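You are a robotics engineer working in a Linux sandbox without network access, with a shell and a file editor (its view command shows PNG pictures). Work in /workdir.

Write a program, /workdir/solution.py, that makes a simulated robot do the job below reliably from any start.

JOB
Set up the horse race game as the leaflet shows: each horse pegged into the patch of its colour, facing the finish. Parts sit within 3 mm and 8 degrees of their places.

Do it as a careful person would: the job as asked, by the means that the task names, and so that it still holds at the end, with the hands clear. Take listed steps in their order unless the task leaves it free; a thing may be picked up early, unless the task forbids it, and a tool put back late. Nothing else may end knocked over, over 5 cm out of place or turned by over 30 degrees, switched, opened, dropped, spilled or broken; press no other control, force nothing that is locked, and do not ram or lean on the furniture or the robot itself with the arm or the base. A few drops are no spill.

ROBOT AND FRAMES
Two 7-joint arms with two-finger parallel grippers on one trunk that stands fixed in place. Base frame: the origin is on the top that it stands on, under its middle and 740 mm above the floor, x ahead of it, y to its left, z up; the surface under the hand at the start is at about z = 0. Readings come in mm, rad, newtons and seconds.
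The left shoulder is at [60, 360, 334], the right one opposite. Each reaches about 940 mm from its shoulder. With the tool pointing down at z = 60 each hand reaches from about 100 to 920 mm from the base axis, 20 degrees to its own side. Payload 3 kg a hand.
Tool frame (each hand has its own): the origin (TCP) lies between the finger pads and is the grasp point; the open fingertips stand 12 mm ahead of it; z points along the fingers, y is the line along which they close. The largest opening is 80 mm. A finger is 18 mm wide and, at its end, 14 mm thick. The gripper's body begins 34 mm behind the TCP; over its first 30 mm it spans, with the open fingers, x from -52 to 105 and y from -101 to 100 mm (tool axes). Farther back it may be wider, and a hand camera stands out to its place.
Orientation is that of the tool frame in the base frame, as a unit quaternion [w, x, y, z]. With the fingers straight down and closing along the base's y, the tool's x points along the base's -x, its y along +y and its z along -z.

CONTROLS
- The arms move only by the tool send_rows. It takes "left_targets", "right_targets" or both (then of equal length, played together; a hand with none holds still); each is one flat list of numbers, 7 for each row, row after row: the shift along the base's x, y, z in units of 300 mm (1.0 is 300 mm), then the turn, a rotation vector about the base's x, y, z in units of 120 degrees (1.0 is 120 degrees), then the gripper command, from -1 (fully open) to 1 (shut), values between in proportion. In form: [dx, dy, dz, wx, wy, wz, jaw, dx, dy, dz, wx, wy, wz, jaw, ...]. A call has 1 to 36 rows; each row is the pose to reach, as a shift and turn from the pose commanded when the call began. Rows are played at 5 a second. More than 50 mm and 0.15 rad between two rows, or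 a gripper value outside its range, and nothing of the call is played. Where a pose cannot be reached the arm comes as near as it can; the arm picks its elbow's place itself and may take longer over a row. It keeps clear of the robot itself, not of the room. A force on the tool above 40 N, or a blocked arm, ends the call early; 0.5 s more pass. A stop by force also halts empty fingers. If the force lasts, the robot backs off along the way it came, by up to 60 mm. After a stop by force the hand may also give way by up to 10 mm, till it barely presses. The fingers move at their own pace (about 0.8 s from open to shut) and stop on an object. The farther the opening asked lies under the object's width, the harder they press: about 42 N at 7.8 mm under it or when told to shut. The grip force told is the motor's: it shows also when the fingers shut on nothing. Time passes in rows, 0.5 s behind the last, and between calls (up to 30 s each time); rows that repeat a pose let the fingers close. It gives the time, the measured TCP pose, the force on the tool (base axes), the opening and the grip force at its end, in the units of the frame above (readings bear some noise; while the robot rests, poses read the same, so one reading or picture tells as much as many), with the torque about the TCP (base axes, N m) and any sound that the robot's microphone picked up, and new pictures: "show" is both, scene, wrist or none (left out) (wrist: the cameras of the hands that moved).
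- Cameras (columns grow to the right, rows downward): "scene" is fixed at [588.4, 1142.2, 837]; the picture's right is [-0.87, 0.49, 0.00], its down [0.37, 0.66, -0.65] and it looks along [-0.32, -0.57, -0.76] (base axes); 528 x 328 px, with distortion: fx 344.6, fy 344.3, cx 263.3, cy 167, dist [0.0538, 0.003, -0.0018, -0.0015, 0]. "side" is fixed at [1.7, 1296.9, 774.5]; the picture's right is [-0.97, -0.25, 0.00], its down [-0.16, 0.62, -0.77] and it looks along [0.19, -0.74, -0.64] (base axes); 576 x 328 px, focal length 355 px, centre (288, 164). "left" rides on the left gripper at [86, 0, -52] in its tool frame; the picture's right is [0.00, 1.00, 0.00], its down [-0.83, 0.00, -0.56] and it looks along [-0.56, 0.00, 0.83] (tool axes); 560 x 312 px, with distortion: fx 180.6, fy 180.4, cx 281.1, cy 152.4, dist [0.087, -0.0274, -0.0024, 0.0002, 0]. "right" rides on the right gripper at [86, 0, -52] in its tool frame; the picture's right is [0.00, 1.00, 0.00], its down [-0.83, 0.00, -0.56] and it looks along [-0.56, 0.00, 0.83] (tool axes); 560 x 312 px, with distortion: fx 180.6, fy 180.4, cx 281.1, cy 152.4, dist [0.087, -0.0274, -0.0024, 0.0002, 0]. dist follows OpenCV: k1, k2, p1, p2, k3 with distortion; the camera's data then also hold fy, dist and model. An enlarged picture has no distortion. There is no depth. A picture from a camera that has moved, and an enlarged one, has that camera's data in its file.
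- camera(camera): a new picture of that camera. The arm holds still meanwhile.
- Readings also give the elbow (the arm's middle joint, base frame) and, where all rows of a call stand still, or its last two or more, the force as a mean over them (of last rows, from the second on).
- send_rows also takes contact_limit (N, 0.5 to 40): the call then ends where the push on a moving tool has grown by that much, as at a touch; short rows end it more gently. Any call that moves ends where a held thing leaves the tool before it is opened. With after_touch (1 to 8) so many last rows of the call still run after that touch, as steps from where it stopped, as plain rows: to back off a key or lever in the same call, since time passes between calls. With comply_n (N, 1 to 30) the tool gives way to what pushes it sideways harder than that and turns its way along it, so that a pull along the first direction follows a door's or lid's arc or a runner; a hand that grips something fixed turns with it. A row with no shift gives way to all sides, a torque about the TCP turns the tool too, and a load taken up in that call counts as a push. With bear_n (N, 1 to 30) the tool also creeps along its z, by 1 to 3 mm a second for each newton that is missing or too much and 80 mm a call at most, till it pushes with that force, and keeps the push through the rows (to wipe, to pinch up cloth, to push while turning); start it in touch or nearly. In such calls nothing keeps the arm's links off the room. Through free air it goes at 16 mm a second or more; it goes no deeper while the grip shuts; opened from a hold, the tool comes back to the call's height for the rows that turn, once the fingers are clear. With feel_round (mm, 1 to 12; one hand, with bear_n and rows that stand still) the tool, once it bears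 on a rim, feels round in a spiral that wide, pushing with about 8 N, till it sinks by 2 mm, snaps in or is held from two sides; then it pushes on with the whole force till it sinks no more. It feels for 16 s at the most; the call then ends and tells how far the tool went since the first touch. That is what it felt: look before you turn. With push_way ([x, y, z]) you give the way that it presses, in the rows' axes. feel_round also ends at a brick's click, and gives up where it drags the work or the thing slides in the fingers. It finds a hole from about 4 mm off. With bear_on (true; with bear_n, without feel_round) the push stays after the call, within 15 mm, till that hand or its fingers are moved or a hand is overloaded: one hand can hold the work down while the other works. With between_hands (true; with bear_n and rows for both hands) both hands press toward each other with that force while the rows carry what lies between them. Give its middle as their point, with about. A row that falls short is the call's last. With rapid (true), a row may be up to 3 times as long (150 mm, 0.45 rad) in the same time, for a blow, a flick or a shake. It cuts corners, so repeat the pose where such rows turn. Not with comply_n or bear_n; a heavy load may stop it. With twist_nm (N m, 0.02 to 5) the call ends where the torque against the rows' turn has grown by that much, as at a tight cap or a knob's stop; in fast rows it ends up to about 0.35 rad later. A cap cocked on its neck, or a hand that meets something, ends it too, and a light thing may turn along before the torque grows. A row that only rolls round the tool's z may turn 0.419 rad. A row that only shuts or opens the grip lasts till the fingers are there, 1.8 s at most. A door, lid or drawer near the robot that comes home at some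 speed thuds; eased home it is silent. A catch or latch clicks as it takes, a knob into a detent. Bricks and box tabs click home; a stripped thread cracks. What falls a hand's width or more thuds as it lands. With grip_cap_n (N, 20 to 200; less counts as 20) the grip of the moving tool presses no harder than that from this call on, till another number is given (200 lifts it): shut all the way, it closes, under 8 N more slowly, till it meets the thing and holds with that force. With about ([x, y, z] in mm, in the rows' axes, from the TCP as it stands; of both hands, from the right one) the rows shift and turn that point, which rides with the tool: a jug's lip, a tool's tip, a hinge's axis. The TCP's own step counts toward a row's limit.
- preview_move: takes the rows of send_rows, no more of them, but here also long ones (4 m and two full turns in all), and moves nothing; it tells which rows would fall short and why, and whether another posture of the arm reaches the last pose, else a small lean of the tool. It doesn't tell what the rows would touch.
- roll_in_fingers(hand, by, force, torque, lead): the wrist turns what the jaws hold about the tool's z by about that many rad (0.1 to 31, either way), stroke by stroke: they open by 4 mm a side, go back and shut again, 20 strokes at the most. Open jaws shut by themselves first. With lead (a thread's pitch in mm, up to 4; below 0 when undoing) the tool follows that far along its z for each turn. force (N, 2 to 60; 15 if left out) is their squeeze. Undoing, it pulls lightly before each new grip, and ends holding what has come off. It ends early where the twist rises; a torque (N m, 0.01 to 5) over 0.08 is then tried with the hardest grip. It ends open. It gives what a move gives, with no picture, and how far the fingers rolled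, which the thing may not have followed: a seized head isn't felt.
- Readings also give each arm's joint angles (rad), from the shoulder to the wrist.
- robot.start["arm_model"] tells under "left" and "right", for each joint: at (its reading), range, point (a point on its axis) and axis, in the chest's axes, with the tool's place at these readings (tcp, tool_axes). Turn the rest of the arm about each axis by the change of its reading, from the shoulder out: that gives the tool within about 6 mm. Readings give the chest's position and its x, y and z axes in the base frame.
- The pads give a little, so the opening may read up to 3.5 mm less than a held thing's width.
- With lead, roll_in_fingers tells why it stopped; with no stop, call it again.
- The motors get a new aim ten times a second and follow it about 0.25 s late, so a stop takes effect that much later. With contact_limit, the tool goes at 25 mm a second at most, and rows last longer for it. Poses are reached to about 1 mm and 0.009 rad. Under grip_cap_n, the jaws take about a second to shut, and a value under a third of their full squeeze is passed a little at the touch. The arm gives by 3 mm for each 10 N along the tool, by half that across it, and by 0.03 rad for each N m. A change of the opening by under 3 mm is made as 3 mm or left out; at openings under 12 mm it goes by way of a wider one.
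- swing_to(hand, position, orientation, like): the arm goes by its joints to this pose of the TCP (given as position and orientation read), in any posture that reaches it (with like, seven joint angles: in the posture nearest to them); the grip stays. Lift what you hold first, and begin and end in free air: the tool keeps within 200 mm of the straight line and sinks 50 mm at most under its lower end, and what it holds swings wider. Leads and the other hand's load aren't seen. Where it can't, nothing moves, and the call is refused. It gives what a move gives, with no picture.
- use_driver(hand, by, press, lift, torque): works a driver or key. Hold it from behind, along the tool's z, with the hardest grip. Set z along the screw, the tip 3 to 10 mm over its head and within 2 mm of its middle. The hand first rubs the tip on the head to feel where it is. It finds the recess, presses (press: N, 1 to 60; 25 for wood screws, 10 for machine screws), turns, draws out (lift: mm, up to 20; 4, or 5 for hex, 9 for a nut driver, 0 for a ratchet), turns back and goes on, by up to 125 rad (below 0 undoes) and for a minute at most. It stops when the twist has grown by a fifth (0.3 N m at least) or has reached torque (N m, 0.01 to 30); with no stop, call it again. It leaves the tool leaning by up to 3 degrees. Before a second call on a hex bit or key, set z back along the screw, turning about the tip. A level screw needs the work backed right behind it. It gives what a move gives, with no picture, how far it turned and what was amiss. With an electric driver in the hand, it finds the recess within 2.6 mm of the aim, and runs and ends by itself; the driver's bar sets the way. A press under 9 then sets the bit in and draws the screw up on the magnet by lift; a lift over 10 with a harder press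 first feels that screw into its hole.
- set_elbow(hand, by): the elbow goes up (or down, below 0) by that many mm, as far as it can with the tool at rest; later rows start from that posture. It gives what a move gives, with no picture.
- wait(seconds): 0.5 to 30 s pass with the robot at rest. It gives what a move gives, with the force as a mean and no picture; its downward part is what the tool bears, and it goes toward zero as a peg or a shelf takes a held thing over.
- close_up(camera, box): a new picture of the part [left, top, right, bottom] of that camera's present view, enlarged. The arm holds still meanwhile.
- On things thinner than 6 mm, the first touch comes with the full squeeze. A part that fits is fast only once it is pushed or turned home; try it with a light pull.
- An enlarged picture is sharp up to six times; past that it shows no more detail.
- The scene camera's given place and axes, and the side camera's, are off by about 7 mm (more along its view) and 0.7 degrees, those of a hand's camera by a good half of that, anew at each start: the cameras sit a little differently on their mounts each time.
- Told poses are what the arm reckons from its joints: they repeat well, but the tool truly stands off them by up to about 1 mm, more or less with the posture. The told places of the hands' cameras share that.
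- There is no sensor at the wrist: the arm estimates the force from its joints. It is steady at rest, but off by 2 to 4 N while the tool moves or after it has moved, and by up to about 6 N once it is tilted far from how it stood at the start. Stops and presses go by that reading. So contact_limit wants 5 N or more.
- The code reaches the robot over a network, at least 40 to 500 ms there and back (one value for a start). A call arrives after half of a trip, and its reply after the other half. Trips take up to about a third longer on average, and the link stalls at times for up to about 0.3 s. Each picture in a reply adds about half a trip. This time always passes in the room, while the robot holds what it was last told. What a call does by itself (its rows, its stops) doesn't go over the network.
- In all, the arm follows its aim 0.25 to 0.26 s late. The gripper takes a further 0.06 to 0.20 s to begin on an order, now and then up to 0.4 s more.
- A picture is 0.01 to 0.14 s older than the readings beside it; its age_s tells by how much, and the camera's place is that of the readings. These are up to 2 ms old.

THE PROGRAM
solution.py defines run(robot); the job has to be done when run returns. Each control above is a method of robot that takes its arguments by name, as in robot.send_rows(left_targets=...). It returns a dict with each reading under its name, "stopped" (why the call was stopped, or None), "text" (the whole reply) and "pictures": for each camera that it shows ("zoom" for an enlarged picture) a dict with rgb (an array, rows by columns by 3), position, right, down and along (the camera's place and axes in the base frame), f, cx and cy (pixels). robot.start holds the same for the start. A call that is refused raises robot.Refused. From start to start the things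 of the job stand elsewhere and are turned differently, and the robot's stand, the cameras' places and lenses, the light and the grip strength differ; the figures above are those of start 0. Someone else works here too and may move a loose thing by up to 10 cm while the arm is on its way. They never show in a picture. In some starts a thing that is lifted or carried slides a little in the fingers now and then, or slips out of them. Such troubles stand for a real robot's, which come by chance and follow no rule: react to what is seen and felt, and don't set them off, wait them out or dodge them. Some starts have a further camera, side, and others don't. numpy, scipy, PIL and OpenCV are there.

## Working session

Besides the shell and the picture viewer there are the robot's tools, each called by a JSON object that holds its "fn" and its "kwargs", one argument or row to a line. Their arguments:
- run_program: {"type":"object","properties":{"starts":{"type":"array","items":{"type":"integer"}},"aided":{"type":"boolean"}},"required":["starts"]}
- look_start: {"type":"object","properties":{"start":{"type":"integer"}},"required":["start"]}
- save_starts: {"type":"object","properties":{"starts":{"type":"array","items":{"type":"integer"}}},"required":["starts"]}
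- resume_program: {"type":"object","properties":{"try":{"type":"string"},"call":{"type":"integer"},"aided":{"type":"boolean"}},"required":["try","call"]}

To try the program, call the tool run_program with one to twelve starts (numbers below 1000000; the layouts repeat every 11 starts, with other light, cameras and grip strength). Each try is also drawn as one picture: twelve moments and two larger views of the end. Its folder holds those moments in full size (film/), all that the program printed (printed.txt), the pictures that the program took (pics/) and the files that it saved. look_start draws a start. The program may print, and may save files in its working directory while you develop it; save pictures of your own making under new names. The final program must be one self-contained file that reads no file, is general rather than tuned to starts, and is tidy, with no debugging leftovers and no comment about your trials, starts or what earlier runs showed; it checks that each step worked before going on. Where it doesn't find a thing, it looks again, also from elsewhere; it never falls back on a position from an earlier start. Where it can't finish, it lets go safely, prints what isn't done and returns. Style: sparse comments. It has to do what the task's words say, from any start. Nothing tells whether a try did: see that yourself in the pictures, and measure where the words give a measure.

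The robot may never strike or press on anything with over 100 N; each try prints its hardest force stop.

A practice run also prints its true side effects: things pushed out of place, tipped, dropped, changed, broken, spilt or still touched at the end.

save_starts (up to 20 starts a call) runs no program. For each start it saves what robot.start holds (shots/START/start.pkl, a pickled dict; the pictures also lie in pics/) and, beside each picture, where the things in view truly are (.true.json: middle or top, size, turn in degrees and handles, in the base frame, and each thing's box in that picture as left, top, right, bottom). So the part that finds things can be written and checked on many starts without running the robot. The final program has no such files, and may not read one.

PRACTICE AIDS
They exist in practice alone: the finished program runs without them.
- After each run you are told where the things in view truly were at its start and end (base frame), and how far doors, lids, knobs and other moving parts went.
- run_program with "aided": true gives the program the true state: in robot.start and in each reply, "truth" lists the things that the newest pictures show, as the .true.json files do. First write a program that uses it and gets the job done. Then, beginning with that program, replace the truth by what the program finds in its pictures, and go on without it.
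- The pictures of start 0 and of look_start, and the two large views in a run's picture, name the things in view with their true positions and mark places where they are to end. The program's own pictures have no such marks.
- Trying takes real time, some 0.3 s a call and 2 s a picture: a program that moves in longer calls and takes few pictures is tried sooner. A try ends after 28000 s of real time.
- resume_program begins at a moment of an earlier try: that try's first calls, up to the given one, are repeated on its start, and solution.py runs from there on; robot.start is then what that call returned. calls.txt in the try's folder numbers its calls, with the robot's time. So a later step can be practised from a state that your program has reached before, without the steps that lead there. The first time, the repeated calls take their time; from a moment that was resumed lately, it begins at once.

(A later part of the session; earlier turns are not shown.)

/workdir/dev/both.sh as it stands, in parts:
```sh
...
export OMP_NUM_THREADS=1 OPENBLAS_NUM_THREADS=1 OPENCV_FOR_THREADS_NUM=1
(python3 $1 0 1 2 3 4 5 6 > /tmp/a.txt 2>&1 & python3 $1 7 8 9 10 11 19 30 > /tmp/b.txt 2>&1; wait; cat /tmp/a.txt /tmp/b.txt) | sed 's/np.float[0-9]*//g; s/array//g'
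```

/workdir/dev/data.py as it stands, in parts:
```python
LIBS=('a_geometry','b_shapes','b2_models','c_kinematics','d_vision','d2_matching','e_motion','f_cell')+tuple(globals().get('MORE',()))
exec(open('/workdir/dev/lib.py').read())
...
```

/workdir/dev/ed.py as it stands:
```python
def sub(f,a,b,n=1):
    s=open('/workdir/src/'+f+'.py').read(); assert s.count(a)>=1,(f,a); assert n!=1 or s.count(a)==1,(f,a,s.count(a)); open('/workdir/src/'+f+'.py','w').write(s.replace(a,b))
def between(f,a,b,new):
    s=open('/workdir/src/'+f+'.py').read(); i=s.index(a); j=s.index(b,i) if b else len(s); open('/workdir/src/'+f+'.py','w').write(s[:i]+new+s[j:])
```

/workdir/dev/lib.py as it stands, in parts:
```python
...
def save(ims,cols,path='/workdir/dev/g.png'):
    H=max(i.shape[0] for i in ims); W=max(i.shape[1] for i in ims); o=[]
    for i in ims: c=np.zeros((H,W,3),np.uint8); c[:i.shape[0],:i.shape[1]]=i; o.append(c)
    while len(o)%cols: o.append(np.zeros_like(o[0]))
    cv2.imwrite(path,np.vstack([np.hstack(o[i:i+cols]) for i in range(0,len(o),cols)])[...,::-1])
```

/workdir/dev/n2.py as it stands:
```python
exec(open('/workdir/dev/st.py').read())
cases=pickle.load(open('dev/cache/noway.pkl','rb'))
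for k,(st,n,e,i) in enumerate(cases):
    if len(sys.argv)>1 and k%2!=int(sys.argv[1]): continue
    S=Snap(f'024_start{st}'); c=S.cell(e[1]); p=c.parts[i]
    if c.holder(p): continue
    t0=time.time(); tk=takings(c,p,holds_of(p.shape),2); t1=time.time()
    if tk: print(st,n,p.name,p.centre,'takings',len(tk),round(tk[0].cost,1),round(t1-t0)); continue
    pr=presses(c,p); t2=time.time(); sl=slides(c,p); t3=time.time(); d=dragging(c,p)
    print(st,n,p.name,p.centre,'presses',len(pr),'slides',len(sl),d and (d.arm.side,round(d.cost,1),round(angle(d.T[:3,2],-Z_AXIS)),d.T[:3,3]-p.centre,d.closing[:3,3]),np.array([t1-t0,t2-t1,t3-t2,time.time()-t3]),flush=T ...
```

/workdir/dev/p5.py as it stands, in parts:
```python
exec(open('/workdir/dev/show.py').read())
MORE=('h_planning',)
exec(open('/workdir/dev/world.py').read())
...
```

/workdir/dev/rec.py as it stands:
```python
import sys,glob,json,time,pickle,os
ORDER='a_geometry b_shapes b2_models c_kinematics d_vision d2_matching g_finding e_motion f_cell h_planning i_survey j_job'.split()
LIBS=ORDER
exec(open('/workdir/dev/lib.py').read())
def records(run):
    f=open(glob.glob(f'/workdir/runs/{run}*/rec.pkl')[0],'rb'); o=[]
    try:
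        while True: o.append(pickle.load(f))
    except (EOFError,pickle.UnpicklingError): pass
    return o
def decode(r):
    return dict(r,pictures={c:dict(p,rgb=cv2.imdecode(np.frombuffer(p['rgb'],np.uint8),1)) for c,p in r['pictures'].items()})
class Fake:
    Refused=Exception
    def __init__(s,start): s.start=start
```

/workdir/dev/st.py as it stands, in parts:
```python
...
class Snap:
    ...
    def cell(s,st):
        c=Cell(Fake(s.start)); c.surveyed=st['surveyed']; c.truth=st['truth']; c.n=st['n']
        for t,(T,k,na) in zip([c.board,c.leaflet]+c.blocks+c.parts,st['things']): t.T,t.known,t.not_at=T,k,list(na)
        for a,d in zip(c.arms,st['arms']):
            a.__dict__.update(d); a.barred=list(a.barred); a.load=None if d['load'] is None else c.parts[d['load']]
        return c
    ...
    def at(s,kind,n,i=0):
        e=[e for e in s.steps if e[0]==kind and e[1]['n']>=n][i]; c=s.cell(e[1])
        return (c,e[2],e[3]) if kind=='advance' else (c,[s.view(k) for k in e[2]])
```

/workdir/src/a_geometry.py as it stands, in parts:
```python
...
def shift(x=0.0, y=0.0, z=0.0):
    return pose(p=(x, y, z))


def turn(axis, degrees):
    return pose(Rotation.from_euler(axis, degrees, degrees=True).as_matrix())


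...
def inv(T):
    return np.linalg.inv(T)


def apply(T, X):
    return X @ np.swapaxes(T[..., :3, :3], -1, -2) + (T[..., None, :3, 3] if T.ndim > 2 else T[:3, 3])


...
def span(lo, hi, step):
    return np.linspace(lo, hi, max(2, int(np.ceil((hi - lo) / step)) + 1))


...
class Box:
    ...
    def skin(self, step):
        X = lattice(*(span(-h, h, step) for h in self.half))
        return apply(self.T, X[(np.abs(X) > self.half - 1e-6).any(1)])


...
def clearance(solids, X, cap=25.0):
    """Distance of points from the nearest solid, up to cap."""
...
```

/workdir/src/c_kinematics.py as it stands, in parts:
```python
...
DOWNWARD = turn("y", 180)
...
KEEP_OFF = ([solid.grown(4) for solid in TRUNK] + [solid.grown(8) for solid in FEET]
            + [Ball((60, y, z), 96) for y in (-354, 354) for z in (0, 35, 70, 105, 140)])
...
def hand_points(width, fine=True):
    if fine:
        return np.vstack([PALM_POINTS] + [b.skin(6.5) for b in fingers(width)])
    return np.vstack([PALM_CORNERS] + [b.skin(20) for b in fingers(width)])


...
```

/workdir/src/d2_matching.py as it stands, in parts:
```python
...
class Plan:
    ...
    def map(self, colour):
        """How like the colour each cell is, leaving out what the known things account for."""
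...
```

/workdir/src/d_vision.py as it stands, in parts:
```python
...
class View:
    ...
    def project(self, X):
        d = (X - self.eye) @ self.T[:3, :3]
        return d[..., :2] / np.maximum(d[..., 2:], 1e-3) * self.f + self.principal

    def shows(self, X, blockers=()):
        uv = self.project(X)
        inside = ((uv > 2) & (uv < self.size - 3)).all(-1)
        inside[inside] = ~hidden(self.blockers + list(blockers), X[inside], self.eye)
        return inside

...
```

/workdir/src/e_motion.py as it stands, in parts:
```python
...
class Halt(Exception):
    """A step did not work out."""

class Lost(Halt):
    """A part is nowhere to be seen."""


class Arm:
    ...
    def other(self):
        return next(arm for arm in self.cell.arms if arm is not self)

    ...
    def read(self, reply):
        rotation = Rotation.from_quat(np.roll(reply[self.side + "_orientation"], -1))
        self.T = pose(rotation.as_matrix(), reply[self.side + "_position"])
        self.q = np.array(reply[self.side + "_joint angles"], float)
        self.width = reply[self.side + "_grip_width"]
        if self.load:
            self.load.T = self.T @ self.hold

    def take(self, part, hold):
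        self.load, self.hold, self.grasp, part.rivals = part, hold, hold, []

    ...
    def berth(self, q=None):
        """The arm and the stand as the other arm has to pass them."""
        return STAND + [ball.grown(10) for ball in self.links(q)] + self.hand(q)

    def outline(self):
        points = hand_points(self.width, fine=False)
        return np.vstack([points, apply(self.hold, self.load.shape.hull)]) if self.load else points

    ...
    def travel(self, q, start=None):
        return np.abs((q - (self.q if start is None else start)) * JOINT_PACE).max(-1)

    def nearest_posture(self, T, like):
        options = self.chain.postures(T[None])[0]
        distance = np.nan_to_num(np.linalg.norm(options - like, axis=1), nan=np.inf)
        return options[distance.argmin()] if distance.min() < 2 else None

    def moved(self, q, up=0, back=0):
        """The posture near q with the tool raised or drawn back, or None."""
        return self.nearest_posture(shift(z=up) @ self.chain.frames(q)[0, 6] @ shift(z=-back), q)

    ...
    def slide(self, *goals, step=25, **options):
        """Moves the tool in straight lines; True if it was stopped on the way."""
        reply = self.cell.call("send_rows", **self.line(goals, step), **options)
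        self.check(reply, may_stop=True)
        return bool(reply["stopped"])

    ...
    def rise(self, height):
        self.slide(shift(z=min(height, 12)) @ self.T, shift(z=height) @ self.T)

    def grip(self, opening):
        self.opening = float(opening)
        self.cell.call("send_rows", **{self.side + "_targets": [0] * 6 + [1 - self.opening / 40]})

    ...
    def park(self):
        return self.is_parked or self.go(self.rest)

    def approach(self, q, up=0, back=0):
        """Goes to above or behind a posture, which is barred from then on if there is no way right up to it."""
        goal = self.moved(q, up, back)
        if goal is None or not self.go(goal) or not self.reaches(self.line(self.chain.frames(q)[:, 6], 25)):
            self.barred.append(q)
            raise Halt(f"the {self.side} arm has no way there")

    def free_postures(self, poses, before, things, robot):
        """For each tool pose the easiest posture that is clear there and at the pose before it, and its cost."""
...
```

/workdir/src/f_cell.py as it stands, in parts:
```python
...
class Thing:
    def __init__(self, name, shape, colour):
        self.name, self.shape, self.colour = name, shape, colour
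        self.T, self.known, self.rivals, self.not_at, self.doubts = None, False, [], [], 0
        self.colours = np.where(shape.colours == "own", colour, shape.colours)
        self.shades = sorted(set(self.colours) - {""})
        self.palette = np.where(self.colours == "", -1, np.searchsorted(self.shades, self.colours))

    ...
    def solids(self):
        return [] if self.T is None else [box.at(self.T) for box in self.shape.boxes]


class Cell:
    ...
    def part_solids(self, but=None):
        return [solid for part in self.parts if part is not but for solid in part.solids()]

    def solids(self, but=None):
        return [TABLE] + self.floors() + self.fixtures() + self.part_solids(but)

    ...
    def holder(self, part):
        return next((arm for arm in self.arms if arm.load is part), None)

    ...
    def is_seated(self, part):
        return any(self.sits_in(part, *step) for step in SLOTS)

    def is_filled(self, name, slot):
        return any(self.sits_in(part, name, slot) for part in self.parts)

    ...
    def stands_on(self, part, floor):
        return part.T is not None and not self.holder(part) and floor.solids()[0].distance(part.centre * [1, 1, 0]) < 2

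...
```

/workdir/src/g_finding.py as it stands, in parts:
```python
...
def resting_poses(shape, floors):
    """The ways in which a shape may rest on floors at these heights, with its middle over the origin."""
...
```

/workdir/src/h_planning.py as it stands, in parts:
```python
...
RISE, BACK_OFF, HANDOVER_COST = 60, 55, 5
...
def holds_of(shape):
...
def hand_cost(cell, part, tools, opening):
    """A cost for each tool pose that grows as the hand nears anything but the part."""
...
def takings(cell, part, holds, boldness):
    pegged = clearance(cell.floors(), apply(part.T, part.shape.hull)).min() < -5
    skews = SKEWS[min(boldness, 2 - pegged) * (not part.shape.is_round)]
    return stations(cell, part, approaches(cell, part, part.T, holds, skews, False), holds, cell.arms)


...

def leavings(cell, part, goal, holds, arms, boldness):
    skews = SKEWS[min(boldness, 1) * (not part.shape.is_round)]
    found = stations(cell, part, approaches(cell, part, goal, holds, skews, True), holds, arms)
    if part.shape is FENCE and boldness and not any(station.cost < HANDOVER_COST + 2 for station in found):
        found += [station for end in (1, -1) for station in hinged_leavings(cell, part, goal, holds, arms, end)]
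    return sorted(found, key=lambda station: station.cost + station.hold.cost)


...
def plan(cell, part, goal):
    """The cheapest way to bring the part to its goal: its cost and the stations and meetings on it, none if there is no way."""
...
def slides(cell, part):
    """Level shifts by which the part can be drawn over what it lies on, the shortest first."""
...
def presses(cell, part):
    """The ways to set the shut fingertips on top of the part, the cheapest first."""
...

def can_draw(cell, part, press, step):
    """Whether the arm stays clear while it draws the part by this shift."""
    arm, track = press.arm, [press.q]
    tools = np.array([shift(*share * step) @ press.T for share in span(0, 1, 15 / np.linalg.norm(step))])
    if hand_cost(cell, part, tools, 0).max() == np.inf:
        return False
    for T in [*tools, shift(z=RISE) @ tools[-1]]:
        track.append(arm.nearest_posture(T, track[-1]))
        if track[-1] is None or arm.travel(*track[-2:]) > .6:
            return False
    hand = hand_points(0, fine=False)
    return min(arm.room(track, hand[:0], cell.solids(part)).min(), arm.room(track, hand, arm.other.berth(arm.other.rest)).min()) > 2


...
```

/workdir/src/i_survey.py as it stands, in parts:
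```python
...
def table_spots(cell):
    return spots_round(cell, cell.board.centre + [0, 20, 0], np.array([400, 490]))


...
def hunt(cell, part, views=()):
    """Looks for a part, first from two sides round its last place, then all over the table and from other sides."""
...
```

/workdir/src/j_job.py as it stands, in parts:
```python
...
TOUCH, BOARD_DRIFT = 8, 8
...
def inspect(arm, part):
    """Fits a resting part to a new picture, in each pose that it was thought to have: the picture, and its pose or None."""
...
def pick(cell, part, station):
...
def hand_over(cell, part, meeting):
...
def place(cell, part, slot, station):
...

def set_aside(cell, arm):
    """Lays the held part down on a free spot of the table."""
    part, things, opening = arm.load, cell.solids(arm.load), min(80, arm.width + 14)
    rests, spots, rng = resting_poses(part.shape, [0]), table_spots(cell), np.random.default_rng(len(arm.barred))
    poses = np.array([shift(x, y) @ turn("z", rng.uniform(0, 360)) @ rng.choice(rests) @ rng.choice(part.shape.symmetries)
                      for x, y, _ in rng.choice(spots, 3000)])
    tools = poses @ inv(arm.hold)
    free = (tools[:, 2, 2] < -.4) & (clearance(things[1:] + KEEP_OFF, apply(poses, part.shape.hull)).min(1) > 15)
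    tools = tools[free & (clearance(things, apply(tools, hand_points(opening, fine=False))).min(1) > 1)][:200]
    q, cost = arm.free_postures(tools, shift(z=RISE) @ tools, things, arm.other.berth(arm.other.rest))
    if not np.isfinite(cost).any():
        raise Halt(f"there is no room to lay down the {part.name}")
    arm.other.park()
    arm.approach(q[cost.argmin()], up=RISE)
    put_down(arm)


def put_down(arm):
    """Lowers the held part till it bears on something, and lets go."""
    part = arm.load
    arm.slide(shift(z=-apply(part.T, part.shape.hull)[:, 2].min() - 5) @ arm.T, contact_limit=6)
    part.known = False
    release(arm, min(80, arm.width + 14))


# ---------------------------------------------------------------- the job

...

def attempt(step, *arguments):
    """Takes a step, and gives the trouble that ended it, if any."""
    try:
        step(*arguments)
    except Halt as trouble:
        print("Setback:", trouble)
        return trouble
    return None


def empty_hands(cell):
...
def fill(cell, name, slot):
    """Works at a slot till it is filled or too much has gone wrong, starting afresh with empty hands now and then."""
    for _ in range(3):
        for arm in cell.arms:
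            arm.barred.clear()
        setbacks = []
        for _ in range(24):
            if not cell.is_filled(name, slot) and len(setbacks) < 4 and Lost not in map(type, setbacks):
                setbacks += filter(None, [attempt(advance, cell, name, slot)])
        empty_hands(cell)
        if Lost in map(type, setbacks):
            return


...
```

```bash
cd /workdir; python3 - <<'E'
exec(open('dev/ed.py').read())
between('h_planning','def can_draw(',None,'''def drawn_share(cell, part, press, step):
    """How much of this shift the pressing arm can make while it stays clear."""
    arm, shares, hand = press.arm, span(0, 1, 15 / np.linalg.norm(step)), hand_points(0, fine=False)
    tools, track = np.array([shift(*share * step) @ press.T for share in shares]), [press.q]
    for T in tools[np.logical_and.accumulate(hand_cost(cell, part, tools, 0) < np.inf)][1:]:
        q = arm.nearest_posture(T, track[-1])
        if q is None or arm.travel(q, track[-1]) > .6 or arm.moved(q, RISE) is None:
            break
        track.append(q)
    gaps = np.minimum(arm.room(track, hand[:0], cell.solids(part)), arm.room(track, hand, arm.other.berth(arm.other.rest)))
    return shares[:len(track)][np.logical_and.accumulate(gaps > 2)].max(initial=0)


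def dragging(cell, part):
    """Where to press on a part that can't be gripped, and how to draw it to where it can or has more room; or None."""
    options, home, goals, best = presses(cell, part)[:60], part.T, [], (np.inf, None)
    for step in slides(cell, part) if options else ():
        length = np.linalg.norm(step)
        if all(length / 40 < price + 3 and np.linalg.norm(step - other) > 20 + length / 15 for price, other in goals):
            part.T = shift(*step) @ home
            grips = [grip.cost + grip.hold.cost for grip in takings(cell, part, holds_of(part.shape), 0)]
            room = clearance(cell.leaflet.solids() + KEEP_OFF, part.centre, 130) + clearance(cell.part_solids(part), part.centre, 50)
            goals.append((length / 40 + min(grips + [40 - room / 8]) + 3 - room / 60, step))
    part.T = home
    for (price, step), press in itertools.product(sorted(goals, key=lambda goal: goal[0])[:8], options):
        share = drawn_share(cell, part, press, step) if price + press.cost < best[0] else 0
        cost = price + press.cost + (share < 1) * (16 - 12 * share)
        if share * np.linalg.norm(step) > 20 and cost < best[0]:
            best = cost, press._replace(closing=shift(*share * step))
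    return best[1]
''')
E
export OMP_NUM_THREADS=1 OPENBLAS_NUM_THREADS=1; (python3 dev/n2.py 0 > /tmp/a.txt 2>&1 & python3 dev/n2.py 1 > /tmp/b.txt 2>&1; wait; cat /tmp/a.txt /tmp/b.txt) | sed 's/np.float[0-9]*//g; s/array//g'
```

```text
101 634 cup [494.1 210.9  11.7] presses 42 slides 200 ('right', (3.3), 24, ([ 4.7, -4.8, 25.7]), ([   9.9, -298. ,    0. ])) [0.1 1.  1.5 7.2]
102 424 post [488.5 -98.2   8. ] presses 139 slides 473 ('left', (1.3), 12, ([ 6. , -1.3, 20.3]), ([  -8.3, -127.7,    0. ])) [0.1 1.  1.5 4.7]
104 349 orange horse [ 61.5 479.5   6.3] presses 28 slides 847 ('left', (4.4), 60, ([-0.1, 11.1, 18.4]), ([ 54.2, 124.7,   0. ])) [ 0.5  2.3  7.  10.4]
104 484 fence [360.8 100.7  30. ] takings 212 0.4 3
104 484 fence [216.9  71.4  30. ] takings 378 0.1 27
105 586 fence [479.2 220.6  20.1] presses 126 slides 343 ('left', (2.5), 12, ([ 6. , -0.3, 23.5]), ([ -1.1, -96. ,   0. ])) [ 2.1  1.6  8.9 14.2]
109 884 beam [485.5 -40.6  13. ] presses 155 slides 359 ('right', (1.5), 0, ([ 0.5, 35.1, 24.9]), ([  -5.5, -127.9,    0. ])) [ 7.8  3.  10.7 20.1]
110 450 fence [113.5 223.2   5. ] presses 16 slides 0 None [ 0.8  1.7  9.  10.6]
110 943 beam [328.8 332.5  34.4] takings 134 8.8 11
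111 617 fence [516.1  99.7  14.4] presses 144 slides 273 ('right', (3.0), 24, ([-2.1, 44.7, 36.7]), ([   8.9, -183.8,    0. ])) [ 0.2  1.3  8.6 10.6]
102 405 post [444.6 -34.2  30. ] presses 732 slides 274 ('right', (1.6), 0, ([-11.9,  15.9,  18.2]), ([-41. ,  24.9,   0. ])) [0.5 2.1 1.7 8.9]
103 370 fence [181.6 374.3  27. ] presses 34 slides 718 ('right', (4.0), 36, ([ 19.4, -28.3,  19. ]), ([ 93.4, -45.7,   0. ])) [ 6.   4.4  8.8 21.4]
104 484 fence [448.3 491.2  36.8] presses 528 slides 549 ('left', (2.4), 24, ([ -9.4, -20.2,  32. ]), ([ -19.8, -102.1,    0. ])) [ 2.4  1.9  9.4 23.5]
104 484 fence [270.7 102.7  30. ] takings 337 0.1 4
105 440 fence [162.  257.8  15.7] presses 107 slides 823 ('right', (3.6), 24, ([26.3, 38.6, 30.8]), ([ 11.7, -71. ,   0. ])) [ 3.1  6.8  9.1 24.1]
109 1007 post [ 356.5 -224.5    8. ] presses 12 slides 183 ('left', (3.2), 24, ([-32.9,   0.4,  23.2]), ([104.,   0.,   0.])) [0.  1.  1.6 3.4]
110 577 fence [501.4 421.7   5. ] presses 43 slides 231 ('left', (1.0), 0, ([-15.9,  10. ,  16. ]), ([ -3.5, 288. ,   0. ])) [ 0.5  2.1  8.9 11.9]
110 1315 post [150.  416.8   8. ] presses 1 slides 713 None [0.1 2.4 1.5 6.6]
```

```bash
cd /workdir; python3 - <<'E'
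exec(open('dev/ed.py').read())
sub('e_motion','''class Lost(Halt):
    """A part is nowhere to be seen."""
''','''class Stuck(Halt):
    """There is no step to take."""


class Lost(Stuck):
    """A part is nowhere to be seen."""
''')
sub('f_cell',"self.T, self.known, self.rivals, self.not_at, self.doubts = None, False, [], [], 0","self.T, self.known, self.rivals, self.not_at, self.doubts, self.shoves = None, False, [], [], 0, 0")
sub('f_cell','''    def is_filled(self''','''    def loose(self):
        return [part for part in self.parts if part.known and not self.holder(part) and not self.is_seated(part)]

    def is_filled(self''')
sub('h_planning','''def leavings(cell, part, goal, holds, arms, boldness):
''','''def leavings(cell, part, goal, holds, arms, boldness):
    strays = [solid for other in cell.loose() if other is not part for solid in other.solids()]
    if clearance(strays, apply(goal, part.shape.skin[::5])).min() < 2:
        return []
''')
between('j_job','def set_aside(','def put_down(','''def set_aside(cell, arm):
    """Lays the held part down on a free spot of the table, if it can in a way in which it rests."""
    part, things, opening = arm.load, cell.solids(arm.load), min(80, arm.width + 14)
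    spots, rng = table_spots(cell), np.random.default_rng(len(arm.barred))
    spots = spots[clearance(cell.leaflet.solids() + KEEP_OFF, spots, 100) > 70]
    hanging = shift(z=2 + arm.outline()[:, 2].max()) @ DOWNWARD @ arm.hold
    for rests in (resting_poses(part.shape, [0]), [hanging]):
        poses = np.array([shift(x, y) @ turn("z", rng.uniform(0, 360)) @ rng.choice(rests) @ rng.choice(part.shape.symmetries)
                          for x, y, _ in rng.choice(spots, 3000)])
        tools = poses @ inv(arm.hold)
        free = (tools[:, 2, 2] < -.4) & (clearance(things[1:], apply(poses, part.shape.hull)).min(1) > 20)
        tools = tools[free & (clearance(things, apply(tools, hand_points(opening, fine=False))).min(1) > 1)][:200]
        q, cost = arm.free_postures(tools, shift(z=RISE) @ tools, things, arm.other.berth(arm.other.rest))
        if np.isfinite(cost).any():
            arm.other.park()
            arm.approach(q[cost.argmin()], up=RISE)
            return put_down(arm)
    raise Halt(f"there is no room to lay down the {part.name}")


''')
between('j_job','# ---------------------------------------------------------------- the job','def attempt(','''def drag(cell, part, station):
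    """Draws a part along under the shut fingertips."""
    arm = station.arm
    arm.other.park()
    arm.grip(0)
    arm.approach(station.q, up=RISE)
    view, seen = inspect(arm, part)
    target = (part.T if seen is None else seen) @ inv(part.T) @ station.T @ inv(view.tool) @ arm.T
    part.known = False
    if not arm.slide(shift(z=10) @ target, contact_limit=TOUCH) and arm.slide(shift(z=-8) @ target, step=3, contact_limit=6):
        down = shift(z=-2) @ arm.T
        arm.slide(down, station.closing @ down, contact_limit=3 * TOUCH)
        part.T = shift(*(arm.T - down)[:2, 3]) @ part.T
    arm.rise(RISE)


# ---------------------------------------------------------------- the job

def choose(cell, parts, goal):
    """That one of the parts that is easiest to bring to the goal, and the way; strays on the board come first."""
    best = np.inf, [], parts[0]
    for part in sorted(parts, key=lambda part: (not cell.stands_on(part, cell.board), np.linalg.norm(part.centre - goal[:3, 3]))):
        if best[0] > HANDOVER_COST + 2:
            cost, steps = plan(cell, part, goal)
            best = min(best, (cost - 30 * cell.stands_on(part, cell.board), steps, part), key=lambda way: way[0])
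    return best[2], best[1]


def make_room(cell, part, goal):
    """Moves a part that has no way to its goal, or one that is in the way there, to where it is easier to handle."""
    blocked = not leavings(cell, part, goal, holds_of(part.shape), cell.arms, 2)
    spot = goal[:3, 3] if blocked else part.centre
    near = [other for other in cell.loose() if clearance(other.solids(), spot, 200) < 110 and other.shoves < 6]
    for other in sorted(near, key=lambda other: clearance(other.solids(), spot, 200) + 30 * other.shoves):
        other.shoves += 1
        for station in takings(cell, other, holds_of(other.shape), 2)[:1]:
            pick(cell, other, station)
            return set_aside(cell, station.arm) if station.arm.load else None
        station = dragging(cell, other)
        if station:
            return drag(cell, other, station)
    part.known = False
    raise Stuck(f"there is no way to bring the {part.name} to its place")


def advance(cell, name, slot):
    """Takes the next step towards having a part in this slot."""
    for part in cell.parts:
        if part.T is not None and not part.known:
            attempt(hunt, cell, part)
            return
    parts, goal = [part for part in cell.parts if part.name == name and not cell.is_seated(part)], cell.board.T @ slot
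    if any(arm.load not in parts + [None] for arm in cell.arms):
        return empty_hands(cell)
    if not any(part.known for part in parts):
        return hunt(cell, parts[0])
    part, steps = choose(cell, [part for part in parts if cell.holder(part)] or [part for part in parts if part.known], goal)
    if not steps and cell.holder(part):
        set_aside(cell, cell.holder(part))
    elif not steps:
        make_room(cell, part, goal)
    elif not cell.holder(part):
        pick(cell, part, steps[0])
    elif len(steps) > 2:
        hand_over(cell, part, steps[1])
    else:
        place(cell, part, slot, steps[1])


''')
sub('j_job','''            if not cell.is_filled(name, slot) and len(setbacks) < 4 and Lost not in map(type, setbacks):
''','''            if not cell.is_filled(name, slot) and len(setbacks) < 4 and not any(isinstance(trouble, Stuck) for trouble in setbacks):
''')
E
sed -n '/^ 90[0-9] /,/^ 99[0-9] /p' runs/024_start105/log.txt | grep -v "seat " | cut -c1-230 | head -40; sed -n '/^ 73[0-9] /,/^ 80[0-9] /p' runs/024_start109/log.txt | grep -v "seat " | cut -c1-230 | head -60
```

```text
 902 2150.6  896 tour [array([ 329.5, -290.5,  351.4]), array([563.2, 416.1, 357.6]), array([329.9, 872.8, 381.9]), array([303.3, 171.2, 357.9])]
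 902 2150.6  903    search fence [(0.62, 481, 219, 20), (0.58, 706, 544, 5), (0.57, 706, 550, 5), (0.53, 723, 536, 5), (0.52, 689, 541, 20)]
 902 2150.6  920    tumbled fence [(0.53, 480, 219, 14, 8), (0.52, 480, 221, 18, 6), (0.5, 480, 219, 19, 5), (0.5, 680, 558, 39, 32)]
 902 2150.6  920 stock; missing [] True
 902 2150.6  920  found fence [481.  219.5  20. ] tilt 0 2 | true [-2.   1.5  0. ] yaw 88.0 tilt 180
 902 2150.6  950  plan fence [481.  219.5  20. ] NO WAY
 902 2150.6  950 HUNT fence
 909 2192.0  951 tour [array([551.9, 219.9, 381.7]), array([459.1, 110.3, 381.8])]
 912 2195.3  951 tour [array([395.6, 381.8, 381.4])]
 912 2195.3  957    search fence [(0.62, 483, 220, 20), (0.39, 478, 220, 5), (0.39, 478, 216, 20), (0.37, 327, 151, 26), (0.34, 480, 220, 5)]
 912 2195.3  974    tumbled fence [(0.87, 479, 220, 21, 179), (0.84, 480, 220, 21, 178), (0.83, 480, 220, 21, 178), (0.67, 480, 220, 21, 176)]
 912 2195.3  974 stock; missing [] True
 912 2195.3  974  found fence [480.  220.   20.6] tilt 176 1 | true [-1.   1.  -0.6] yaw 88.0 tilt 180
 912 2195.3  986  plan fence [480.  220.   20.6] NO WAY
 912 2195.3  986 HUNT fence
 917 2229.3  986 tour [array([228.5, 116.8, 358.2])]
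 922 2233.6  987 tour [array([369.4, 317.6, 381.5])]
 922 2233.6  993    search fence [(0.51, 476, 225, 20), (0.44, 479, 237, 20), (0.42, 444, 198, 31), (0.33, 469, 220, 41), (0.33, 431, 214, 31)]
 922 2233.6 1010    tumbled fence [(0.57, 444, 247, 32, 0), (0.57, 444, 247, 32, 0), (0.57, 444, 247, 32, 0), (0.56, 444, 247, 32, 0)]
 922 2233.6 1010 stock; missing ['fence'] True
 960 2303.8 1013 tour [array([562.7, 170.2, 358.1]), array([331.6, 444.7, 381.8]), array([ 331.7, -301. ,  357.8]), array([329.6, 873.2, 381.8]), array([303.2, 170.4, 357.7])]
 960 2303.8 1021    search fence [(0.58, 706, 501, 5), (0.57, 706, 505, 5), (0.56, 706, 544, 5), (0.55, 706, 551, 5), (0.53, 723, 502, 5)]
 960 2303.8 1030    tumbled fence [(0.51, 700, 148, 22, 51), (0.51, 691, 153, 29, 53), (0.51, 695, 143, 26, 52), (0.51, 693, 141, 27, 54)]
 960 2303.8 1030 stock; missing ['fence'] True
1001 2371.3 1032 tour [array([563.7, 538.1, 357.7]), array([ 534.9, -146. ,  358.2]), array([136.4, -19.2, 381.8]), array([227.7, 657.9, 357.8]), array([531.8, 609.9, 358.3]), array([524. , 234.5, 381.7]), array([201.9, 690.3, 382
1001 2371.3 1046    search fence [(0.59, 483, 219, 20), (0.47, 707, 542, 5), (0.46, 707, 542, 5), (0.43, 724, 538, 5), (0.43, 480, 220, 20)]
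1001 2371.3 1059    tumbled fence [(0.51, 700, 148, 22, 51), (0.51, 691, 153, 29, 53), (0.51, 695, 143, 26, 52), (0.51, 693, 141, 27, 54)]
1001 2371.3 1059 stock; missing ['fence'] True
1001 2371.3 1059 HALT in hunt the fence was not found
1001 2371.3 1059 REVIEW
1007 2406.2 1059 tour [array([563. , 160. , 358.1])]
1007 2406.2 1059     fit review board 0.75 [-0.2 -1.1 -0.  -0.  -0.  -0. ] yaw -90.7 tilt 0.0 | true [0.4 1.5 0.6] yaw -91.0 tilt 0
1009 2411.9 1061 tour [array([403.5, -15. , 357.9])]
1009 2411.9 1061     fit review board 0.78 [-0.5 -0.5 -0.   0.  -0.   0. ] yaw -90.7 tilt 0.0 | true [0.7 0.9 0.6] yaw -91.0 tilt 0
1009 2411.9 1061 ===  fence [  24. -122.    0.]
1009 2411.9 1061 HUNT fence
1046 2449.5 1063 tour [array([563.3, 170.3, 358. ]), array([331.9, 444.9, 382.2]), array([ 331.6, -300.7,  357.8]), array([303.1, 170.1, 358.1]), array([329.3, 873.8, 381.9])]
1046 2449.5 1069    search fence [(0.56, 707, 508, 5), (0.54, 707, 500, 5), (0.52, 724, 503, 5), (0.52, 724, 500, 5), (0.48, 689, 538, 20)]
1046 2449.5 1078    tumbled fence [(0.53, 693, 140, 28, 50), (0.52, 691, 135, 29, 52), (0.5, 687, 545, 32, 30), (0.5, 684, 554, 35, 32)]
1046 2449.5 1078 stock; missing ['fence'] True
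```

```bash
cd /workdir; awk '$1>=715 && $1<=830' runs/024_start109/log.txt | grep -v "seat " | cut -c1-230 | head -70
```

```text
 749 1541.7  418 tour [array([556.5, 242.1, 354. ]), array([525.2, -58. , 354. ]), array([ 535.4, -444.7,  355.4]), array([528. , 175.7, 379. ]), array([ 398.3, -198.5,  379. ]), array([432.1, 118.8, 356. ]), array([426.5, 364.6, 
 749 1541.7  436    search fence [(0.45, 262, -423, 5), (0.41, 249, -439, 5), (0.4, 494, -63, 20), (0.39, 240, -423, 5), (0.37, 242, -439, 5)]
 749 1541.7  463    tumbled fence [(0.52, 498, -61, 23, 160), (0.52, 498, -61, 22, 159), (0.5, 498, -60, 23, 160), (0.5, 498, -61, 23, 162)]
 749 1541.7  463 stock; missing ['fence'] True
 749 1541.7  463 HALT in pick the fence was not found
 749 1541.7  463 ===  cup [158.  18.   0.]
 749 1541.7  464  plan cup [ 491.  -328.2   11.7] 4.8 [r c1.0 tilt27 roll-0 at[ 4.  0. 34.] w26+14] [r c3.5 tilt60 roll0 at[ 4.  0. 34.] w26+7]
 749 1541.7  464   pick
 756 1586.6  465     fit inspect cup 0.77 [ 0.9 -3.4 -0.6  0.   0.1 -0.7] yaw 87.0 tilt 87.1 | true [ 1.1  0.6 -0.1] yaw 77.0 tilt 87
 758 1592.1  465    closed True 23.9 25.6
 760 1593.5  465     gauge 0.77 0.77 0.77 0.77 0.77 0.78 0.78 0.79 n8 0.79  [-0.3  0.1 -0.2] [0.  0.  0.1] tilt 87.0 | true [ 1.9  0.2 -0.1] yaw 77.0 tilt 87
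 760 1593.5  465  plan cup [ 491.1 -331.2   71.1] 3.5 [r c3.5 tilt60 roll0 at[ 4. -0. 34.] w25+7]
 760 1593.5  465   place
 764 1600.6  465     gauge 0.78 0.79 0.78 0.78 0.78 0.79 0.78 0.78 n8 0.79  [ 0.1  0.1 -0. ] [ 0.  -0.   0.1] tilt 0.2 | true [ 0.7 -0.5  1. ] yaw -90.0 tilt 2
 764 1600.6  465     fit aim board 0.81 [-2.  -0.4 -0.1  0.   0.1 -0. ] yaw -89.8 tilt 0.1 | true [1.4 1.3 0.4] yaw -90.0 tilt 0
 766 1604.3  466     gauge 0.77 0.77 0.79 0.77 0.77 0.78 0.77 0.79 n8 0.79  [ 0.1  0.1 -0.1] [0.  0.  0.1] tilt 0.3 | true [-0.4 -0.7  1.4] yaw -90.0 tilt 1
 766 1604.3  466     fit aim board 0.78 [ 0.   0.1 -0.   0.   0.   0. ] yaw -89.8 tilt 0.1 | true [1.4 1.2 0.3] yaw -90.0 tilt 0
 767 1607.5  466    rows r 7 [ 335.2 -182.2   55. ] F [-1.3 -0.7  1.2] w 23.9  the force on the tool changed by as much as was a
 768 1607.5  466     gauge 0.78 0.80 0.79 0.79 0.78 0.79 0.78 0.79 n8 0.80  [ 0.2  0.1 -0.2] [0.  0.  0.1] tilt 0.2 | true [ 0.  -0.2  1. ] yaw -90.0 tilt 1
 768 1607.5  466    INSERT True 0.1 [ 0.8 -0.5 -0. ]
 771 1610.8  466 ===  post [116. 122.   0.]
 771 1610.8  472  plan post [ 414.  -248.6   58. ] 0.2 [l c0.1 tilt0 roll-0 at[-0.  0. 57.] w14+14] [l c0.1 tilt0 roll0 at[-0.  0. 57.] w14+7]
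 771 1610.8  472   pick
 779 1633.8  473     fit inspect post 0.59 [-0.4  0.1 -0.2 -0.1 -0.   0. ] yaw 0.0 tilt 0.1 | true [ 1.3 -1.5  0.2] yaw -90.0 tilt 0
 779 1633.8  473     fit inspect post 0.51 [ 0.  -0.  -0.3 -0.1 -0.1  0. ] yaw 0.0 tilt 0.1 | true [ 0.9 -1.5  0.3] yaw -90.0 tilt 0
 781 1639.3  473    closed True 14.1 14
 783 1640.9  473 DROP post pick [ 414.3 -250.   117.5]
 785 1644.1  473 HALT in pick the post slipped out
 785 1644.1  473 HUNT post
 790 1646.1  473 tour [array([454.3, -61.6, 376.7])]
 795 1650.9  473 tour [array([194.9, -61.1, 376.7])]
 795 1650.9  476    search post [(0.79, 413, -248, 58), (0.52, 413, -248, 68), (0.44, 414, -296, 68), (0.43, 313, -451, 8), (0.4, 340, -453, 8)]
 795 1650.9  496    tumbled post [(0.71, 413, -249, 58, 1), (0.71, 413, -249, 58, 0), (0.71, 413, -249, 58, 1), (0.71, 413, -249, 58, 1)]
 795 1650.9  505    search fence [(0.4, 233, -442, 5), (0.38, 223, -456, 5), (0.37, 241, -404, 20), (0.37, 228, -411, 20), (0.35, 255, -407, 20)]
 795 1650.9  519    tumbled fence [(0.54, 265, -411, 35, 47), (0.49, 267, -418, 28, 48), (0.44, 262, -418, 28, 55), (0.43, 267, -415, 31, 53)]
 795 1650.9  519 stock; missing ['fence'] True
 795 1650.9  519  found post [ 413.4 -248.5   58. ] tilt 0 0 | true [ 1.6 -1.5  0. ] yaw -90.0 tilt 0
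 795 1650.9  525  plan post [ 413.4 -248.5   58. ] 0.2 [l c0.1 tilt0 roll-0 at[-0.  0. 57.] w14+14] [l c0.1 tilt0 roll0 at[-0.  0. 57.] w14+7]
 795 1650.9  525   pick
 799 1687.2  525     fit inspect post 0.59 [-0.1 -0.2 -0.3 -0.1 -0.1  0. ] yaw 0.0 tilt 0.1 | true [ 1.6 -1.3  0.3] yaw -90.0 tilt 0
 801 1692.8  525    closed True 14.1 14
 803 1694.2  525     gauge 0.63 0.66 0.66 0.66 0.65 0.66 0.66 0.65 n8 0.66  [-0.3 -0.3  1. ] [0.1 0.1 0. ] tilt 0.3 | true [-0.3  0.3  1.4] yaw -89.0 tilt 0
 803 1694.2  525  plan post [ 414.3 -250.3  116.6] 0.1 [l c0.1 tilt0 roll0 at[-0.  0. 58.] w15+7]
 803 1694.2  525   place
 806 1696.7  525     gauge 0.64 0.67 0.67 0.67 0.67 0.67 0.67 0.67 n8 0.67  [-0.9 -0.3  1.4] [0.2 0.1 0. ] tilt 0.4 | true [0.8 1.1 1.9] yaw -89.0 tilt 0
 806 1696.7  525     fit aim board 0.67 [-1.3  1.5 -0.3  0.1  0.   0. ] yaw -89.8 tilt 0.1 | true [ 2.6 -0.3  0.6] yaw -90.0 tilt 0
 808 1700.5  526     gauge 0.62 0.66 0.66 0.66 0.66 0.66 0.66 0.66 n8 0.66  [-0.5 -0.2  1.3] [0.1 0.2 0. ] tilt 0.4 | true [0.2 0.9 1.4] yaw -89.0 tilt 1
 808 1700.5  526     fit aim board 0.62 [ 0.6  0.4  0.3 -0.1  0.  -0.1] yaw -89.8 tilt 0.1 | true [ 2.  -0.6  0. ] yaw -90.0 tilt 0
 809 1703.7  526    rows l 7 [ 437.1 -143.1   78.8] F [-3.3 -1.8  2.4] w 14.1  the force on the tool changed by as much as was a
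 810 1703.7  526     gauge 0.68 0.70 0.70 0.70 0.70 0.70 0.70 0.70 n8 0.70  [-0.9 -0.3  1.2] [ 0.3 -0.1 -0. ] tilt 0.4 | true [0.6 1.  1.4] yaw -89.0 tilt 0
 810 1703.7  526    INSERT True -1.0 [-0.1 -0.1 -1. ]
 813 1707.6  526 ===  post [ 116. -122.    0.]
 813 1707.6  534  plan post [ 414.1 -296.5   58. ] 0.2 [l c0.1 tilt0 roll0 at[-0.  0. 57.] w14+14] [l c0.1 tilt0 roll0 at[-0.  0. 57.] w14+7]
 813 1707.6  534   pick
 817 1719.7  534     fit inspect post 0.63 [-0.2 -0.2 -0.5 -0.   0.1  0. ] yaw -0.0 tilt 0.1 | true [ 1.1 -1.4  0.5] yaw -90.0 tilt 0
 819 1725.0  534    closed True 14.1 14
 821 1726.5  534     gauge 0.70 0.71 0.71 0.71 0.71 0.71 0.71 0.71 n8 0.71  [-1.  -0.2  0.5] [0.2 0.  0. ] tilt 0.3 | true [2.  0.9 2.2] yaw -89.0 tilt 0
 821 1726.5  534  plan post [ 413.  -297.9  115.8] 0.1 [l c0.1 tilt0 roll0 at[-1.  0. 58.] w15+7]
 821 1726.5  534   place
 822 1730.0  534 DROP post place [ 192.9 -142.9  119.8]
 824 1732.6  534 HALT in place the post slipped out
 824 1732.6  534 HUNT post
 829 1734.8  534 tour [array([427. , -37.9, 353.3])]
```

```bash
cd /workdir; awk '$1>=600 && $1<=749' runs/024_start109/log.txt | grep -v "seat " | cut -c1-230 | tail -42; cat > dev/n5.py <<'E'
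exec(open('/workdir/dev/st.py').read())
S=Snap('024_start109')
es=[e for e in S.steps if e[0]=='stock' and 640<=e[1]['n']<=749]; print([e[1]['n'] for e in es])
c,views=S.at('stock',es[-3][1]['n']); P=np.array([498,-61,20.]); ims=[]
print([t for t in c.truth if 'fence' in t['name'] and abs(t['centre'][0]-498)<30])
c,views=S.at('stock',749)
for v in views:
    if v.shows(P[None])[0]:
        u=v.project(P).astype(int); r=int(110*v.f/np.linalg.norm(v.eye-P)); im=v.raw[max(0,u[1]-r):u[1]+r,max(0,u[0]-r):u[0]+r]; ims.append(cv2.resize(gam(im,.8),None,fx=330/(2*r),fy=330/(2*r),interpolation=cv2.INTER_CUBIC))
save(ims[:12],4)
E
python3 dev/n5.py
```

```text
 617 1299.4  334    INSERT False 9.7 [ 0.9 -1.5  9.2]
 618 1300.8  335  plan fence [195.5  78.4  78.5] 4.9 [r c4.9 tilt40 roll4 at[28.  0. 30.] w8+7]
 618 1300.8  335   place
 621 1302.5  335     gauge 0.57 0.73 0.73 0.73 0.73 0.55 0.74 0.74 n8 0.74 SLID [-4.1  0.4  7.4] [-0.2  1.1  0.1] tilt 4.4 | true [-0.4  0.1  1. ] yaw 90.0 tilt 6
 621 1302.5  335     fit aim board 0.85 [ 0.5 -1.9 -0.1 -0.   0.   0.3] yaw -89.8 tilt 0.1 | true [-0.5  1.1  0.4] yaw -90.0 tilt 0
 622 1306.8  336  plan fence [194.5  76.7  92.1] 3.7 [r c3.7 tilt39 roll8 at[29.  0. 39.] w8+7]
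 622 1306.8  336   place
 626 1314.3  338     gauge 0.72 0.72 0.72 0.72 0.72 0.72 0.72 0.72 n8 0.72  [-0.1  0.1 -0. ] [-0.2  0.1 -0. ] tilt 8.1 | true [-0.2  0.6  1.7] yaw 90.0 tilt 9
 626 1314.3  338     fit aim board 0.83 [-0.   0.1  0.  -0.   0.   0. ] yaw -89.7 tilt 0.1 | true [-0.5  1.   0.3] yaw -90.0 tilt 0
 628 1318.1  339     gauge 0.79 0.80 0.80 0.80 0.80 0.80 0.80 0.80 n8 0.80  [ 0.1  0.  -0. ] [-0.2  0.2  0.1] tilt 8.0 | true [-0.5 -0.   1.4] yaw 90.0 tilt 9
 628 1318.1  339     fit aim board 0.84 [-0.2 -0.  -0.1  0.  -0.  -0. ] yaw -89.8 tilt 0.0 | true [-0.3  1.   0.4] yaw -90.0 tilt 0
 629 1320.7  339    rows r 7 [199.  104.6  69.6] F [-0.3 -0.8  0.6] w 6.8  the force on the tool changed by as much as was a
 630 1325.1  339    rows r 2 [200.4 104.5  63.4] F [-0.2  0.1  1.7] w 6.8  it sank and bears again, or is held from two side
 630 1325.1  339    INSERT False 4.2 [ 1.4 -0.3  3.7]
 632 1326.5  339     gauge 0.75 0.76 0.73 0.76 0.76 0.76 0.73 0.76 n8 0.76  [-0.3 -0.2  0.1] [ 0.2 -0.1 -0.3] tilt 7.8 | true [0.2 1.1 0.3] yaw 91.0 tilt 9
 632 1326.5  339     fit aim board 0.83 [ 0.3  0.2 -0.   0.  -0.  -0. ] yaw -89.8 tilt 0.0 | true [-0.6  0.8  0.4] yaw -90.0 tilt 0
 633 1329.2  339    rows r 7 [199.4 104.8  69. ] F [-0.6  0.4  1.6] w 6.8  the force on the tool changed by as much as was a
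 634 1333.3  339    rows r 2 [199.7 104.5  62.7] F [-0.6 -1.4  1.8] w 6.8  it sank and bears again, or is held from two side
 635 1333.3  339     gauge 0.76 0.76 0.76 0.76 0.76 0.75 0.65 0.76 n8 0.76  [-0.1 -0.4 -0.2] [ 0.5 -0.   0.1] tilt 7.5 | true [-0.1 -0.1  0.8] yaw 90.0 tilt 8
 635 1333.3  339    INSERT True 3.1 [ 0.4 -0.4  2.8]
 638 1337.3  340 ===  fence [  24. -122.    0.]
 638 1337.3  341  plan fence [  79.8 -189.5   20. ] 1.7 [l c0.9 tilt0 roll-0 at[-0.  0. 19.] w10+14] [l c0.8 tilt0 roll0 at[-0.  0. 19.] w10+7]
 638 1337.3  341   pick
 647 1359.4  341     fit inspect fence 0.04 [ 0.8 -0.2 -0.   0.  -0.  -1.7] yaw -81.7 tilt 0.1 | true [ 244.4 -108.3  -10. ] yaw -90.0 tilt 0
 647 1359.4  341 HUNT fence
 653 1367.2  342 tour [array([ 388. , -224.3,  376.4])]
 659 1381.5  342 tour [array([396.2,  82.6, 353.4]), array([ 334.5, -491.5,  354.8])]
 659 1381.5  356    search fence [(0.34, 279, -202, 32), (0.33, 195, -413, 5), (0.31, 181, -396, 5), (0.31, 277, -202, 32), (0.27, 202, -385, 20)]
 659 1381.5  375    tumbled fence [(0.29, 198, -403, 23, 57), (0.28, 200, -399, 26, 57), (0.24, 198, -405, 22, 57), (0.22, 197, -406, 21, 57)]
 659 1381.5  375 stock; missing ['fence'] True
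 703 1455.1  377 tour [array([108.5, -13.2, 379.5]), array([ 334.9, -599.5,  355.9]), array([325.2, 580. , 354.1]), array([195. , 203.1, 376.8]), array([134.4, -70.7, 376.6]), array([ 140.2, -194.1,  376.5])]
 703 1455.1  393    search fence [(0.46, 496, -60, 5), (0.4, 368, -448, 20), (0.38, 263, -425, 5), (0.36, 362, -451, 20), (0.35, 387, -470, 5)]
 703 1455.1  416    tumbled fence [(0.55, 489, -59, 11, 138), (0.55, 487, -58, 13, 136), (0.55, 486, -59, 14, 137), (0.54, 487, -59, 13, 136)]
 703 1455.1  416 stock; missing ['fence'] True
 749 1541.7  418 tour [array([556.5, 242.1, 354. ]), array([525.2, -58. , 354. ]), array([ 535.4, -444.7,  355.4]), array([528. , 175.7, 379. ]), array([ 398.3, -198.5,  379. ]), array([432.1, 118.8, 356. ]), array([426.5, 364.6, 
 749 1541.7  436    search fence [(0.45, 262, -423, 5), (0.41, 249, -439, 5), (0.4, 494, -63, 20), (0.39, 240, -423, 5), (0.37, 242, -439, 5)]
 749 1541.7  463    tumbled fence [(0.52, 498, -61, 23, 160), (0.52, 498, -61, 22, 159), (0.5, 498, -60, 23, 160), (0.5, 498, -61, 23, 162)]
 749 1541.7  463 stock; missing ['fence'] True
 749 1541.7  463 HALT in pick the fence was not found
 749 1541.7  463 ===  cup [158.  18.   0.]
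 749 1541.7  464  plan cup [ 491.  -328.2   11.7] 4.8 [r c1.0 tilt27 roll-0 at[ 4.  0. 34.] w26+14] [r c3.5 tilt60 roll0 at[ 4.  0. 34.] w26+7]
 749 1541.7  464   pick
[659, 703, 749]
[{'name': 'white fence', 'centre': [504.0, -59.0, 18.0], 'size': [112.0, 10.0, 40.0], 'yaw': -92.0, 'tilt': 136, 'foot_top_z': [0.0, 36.0]}]
```

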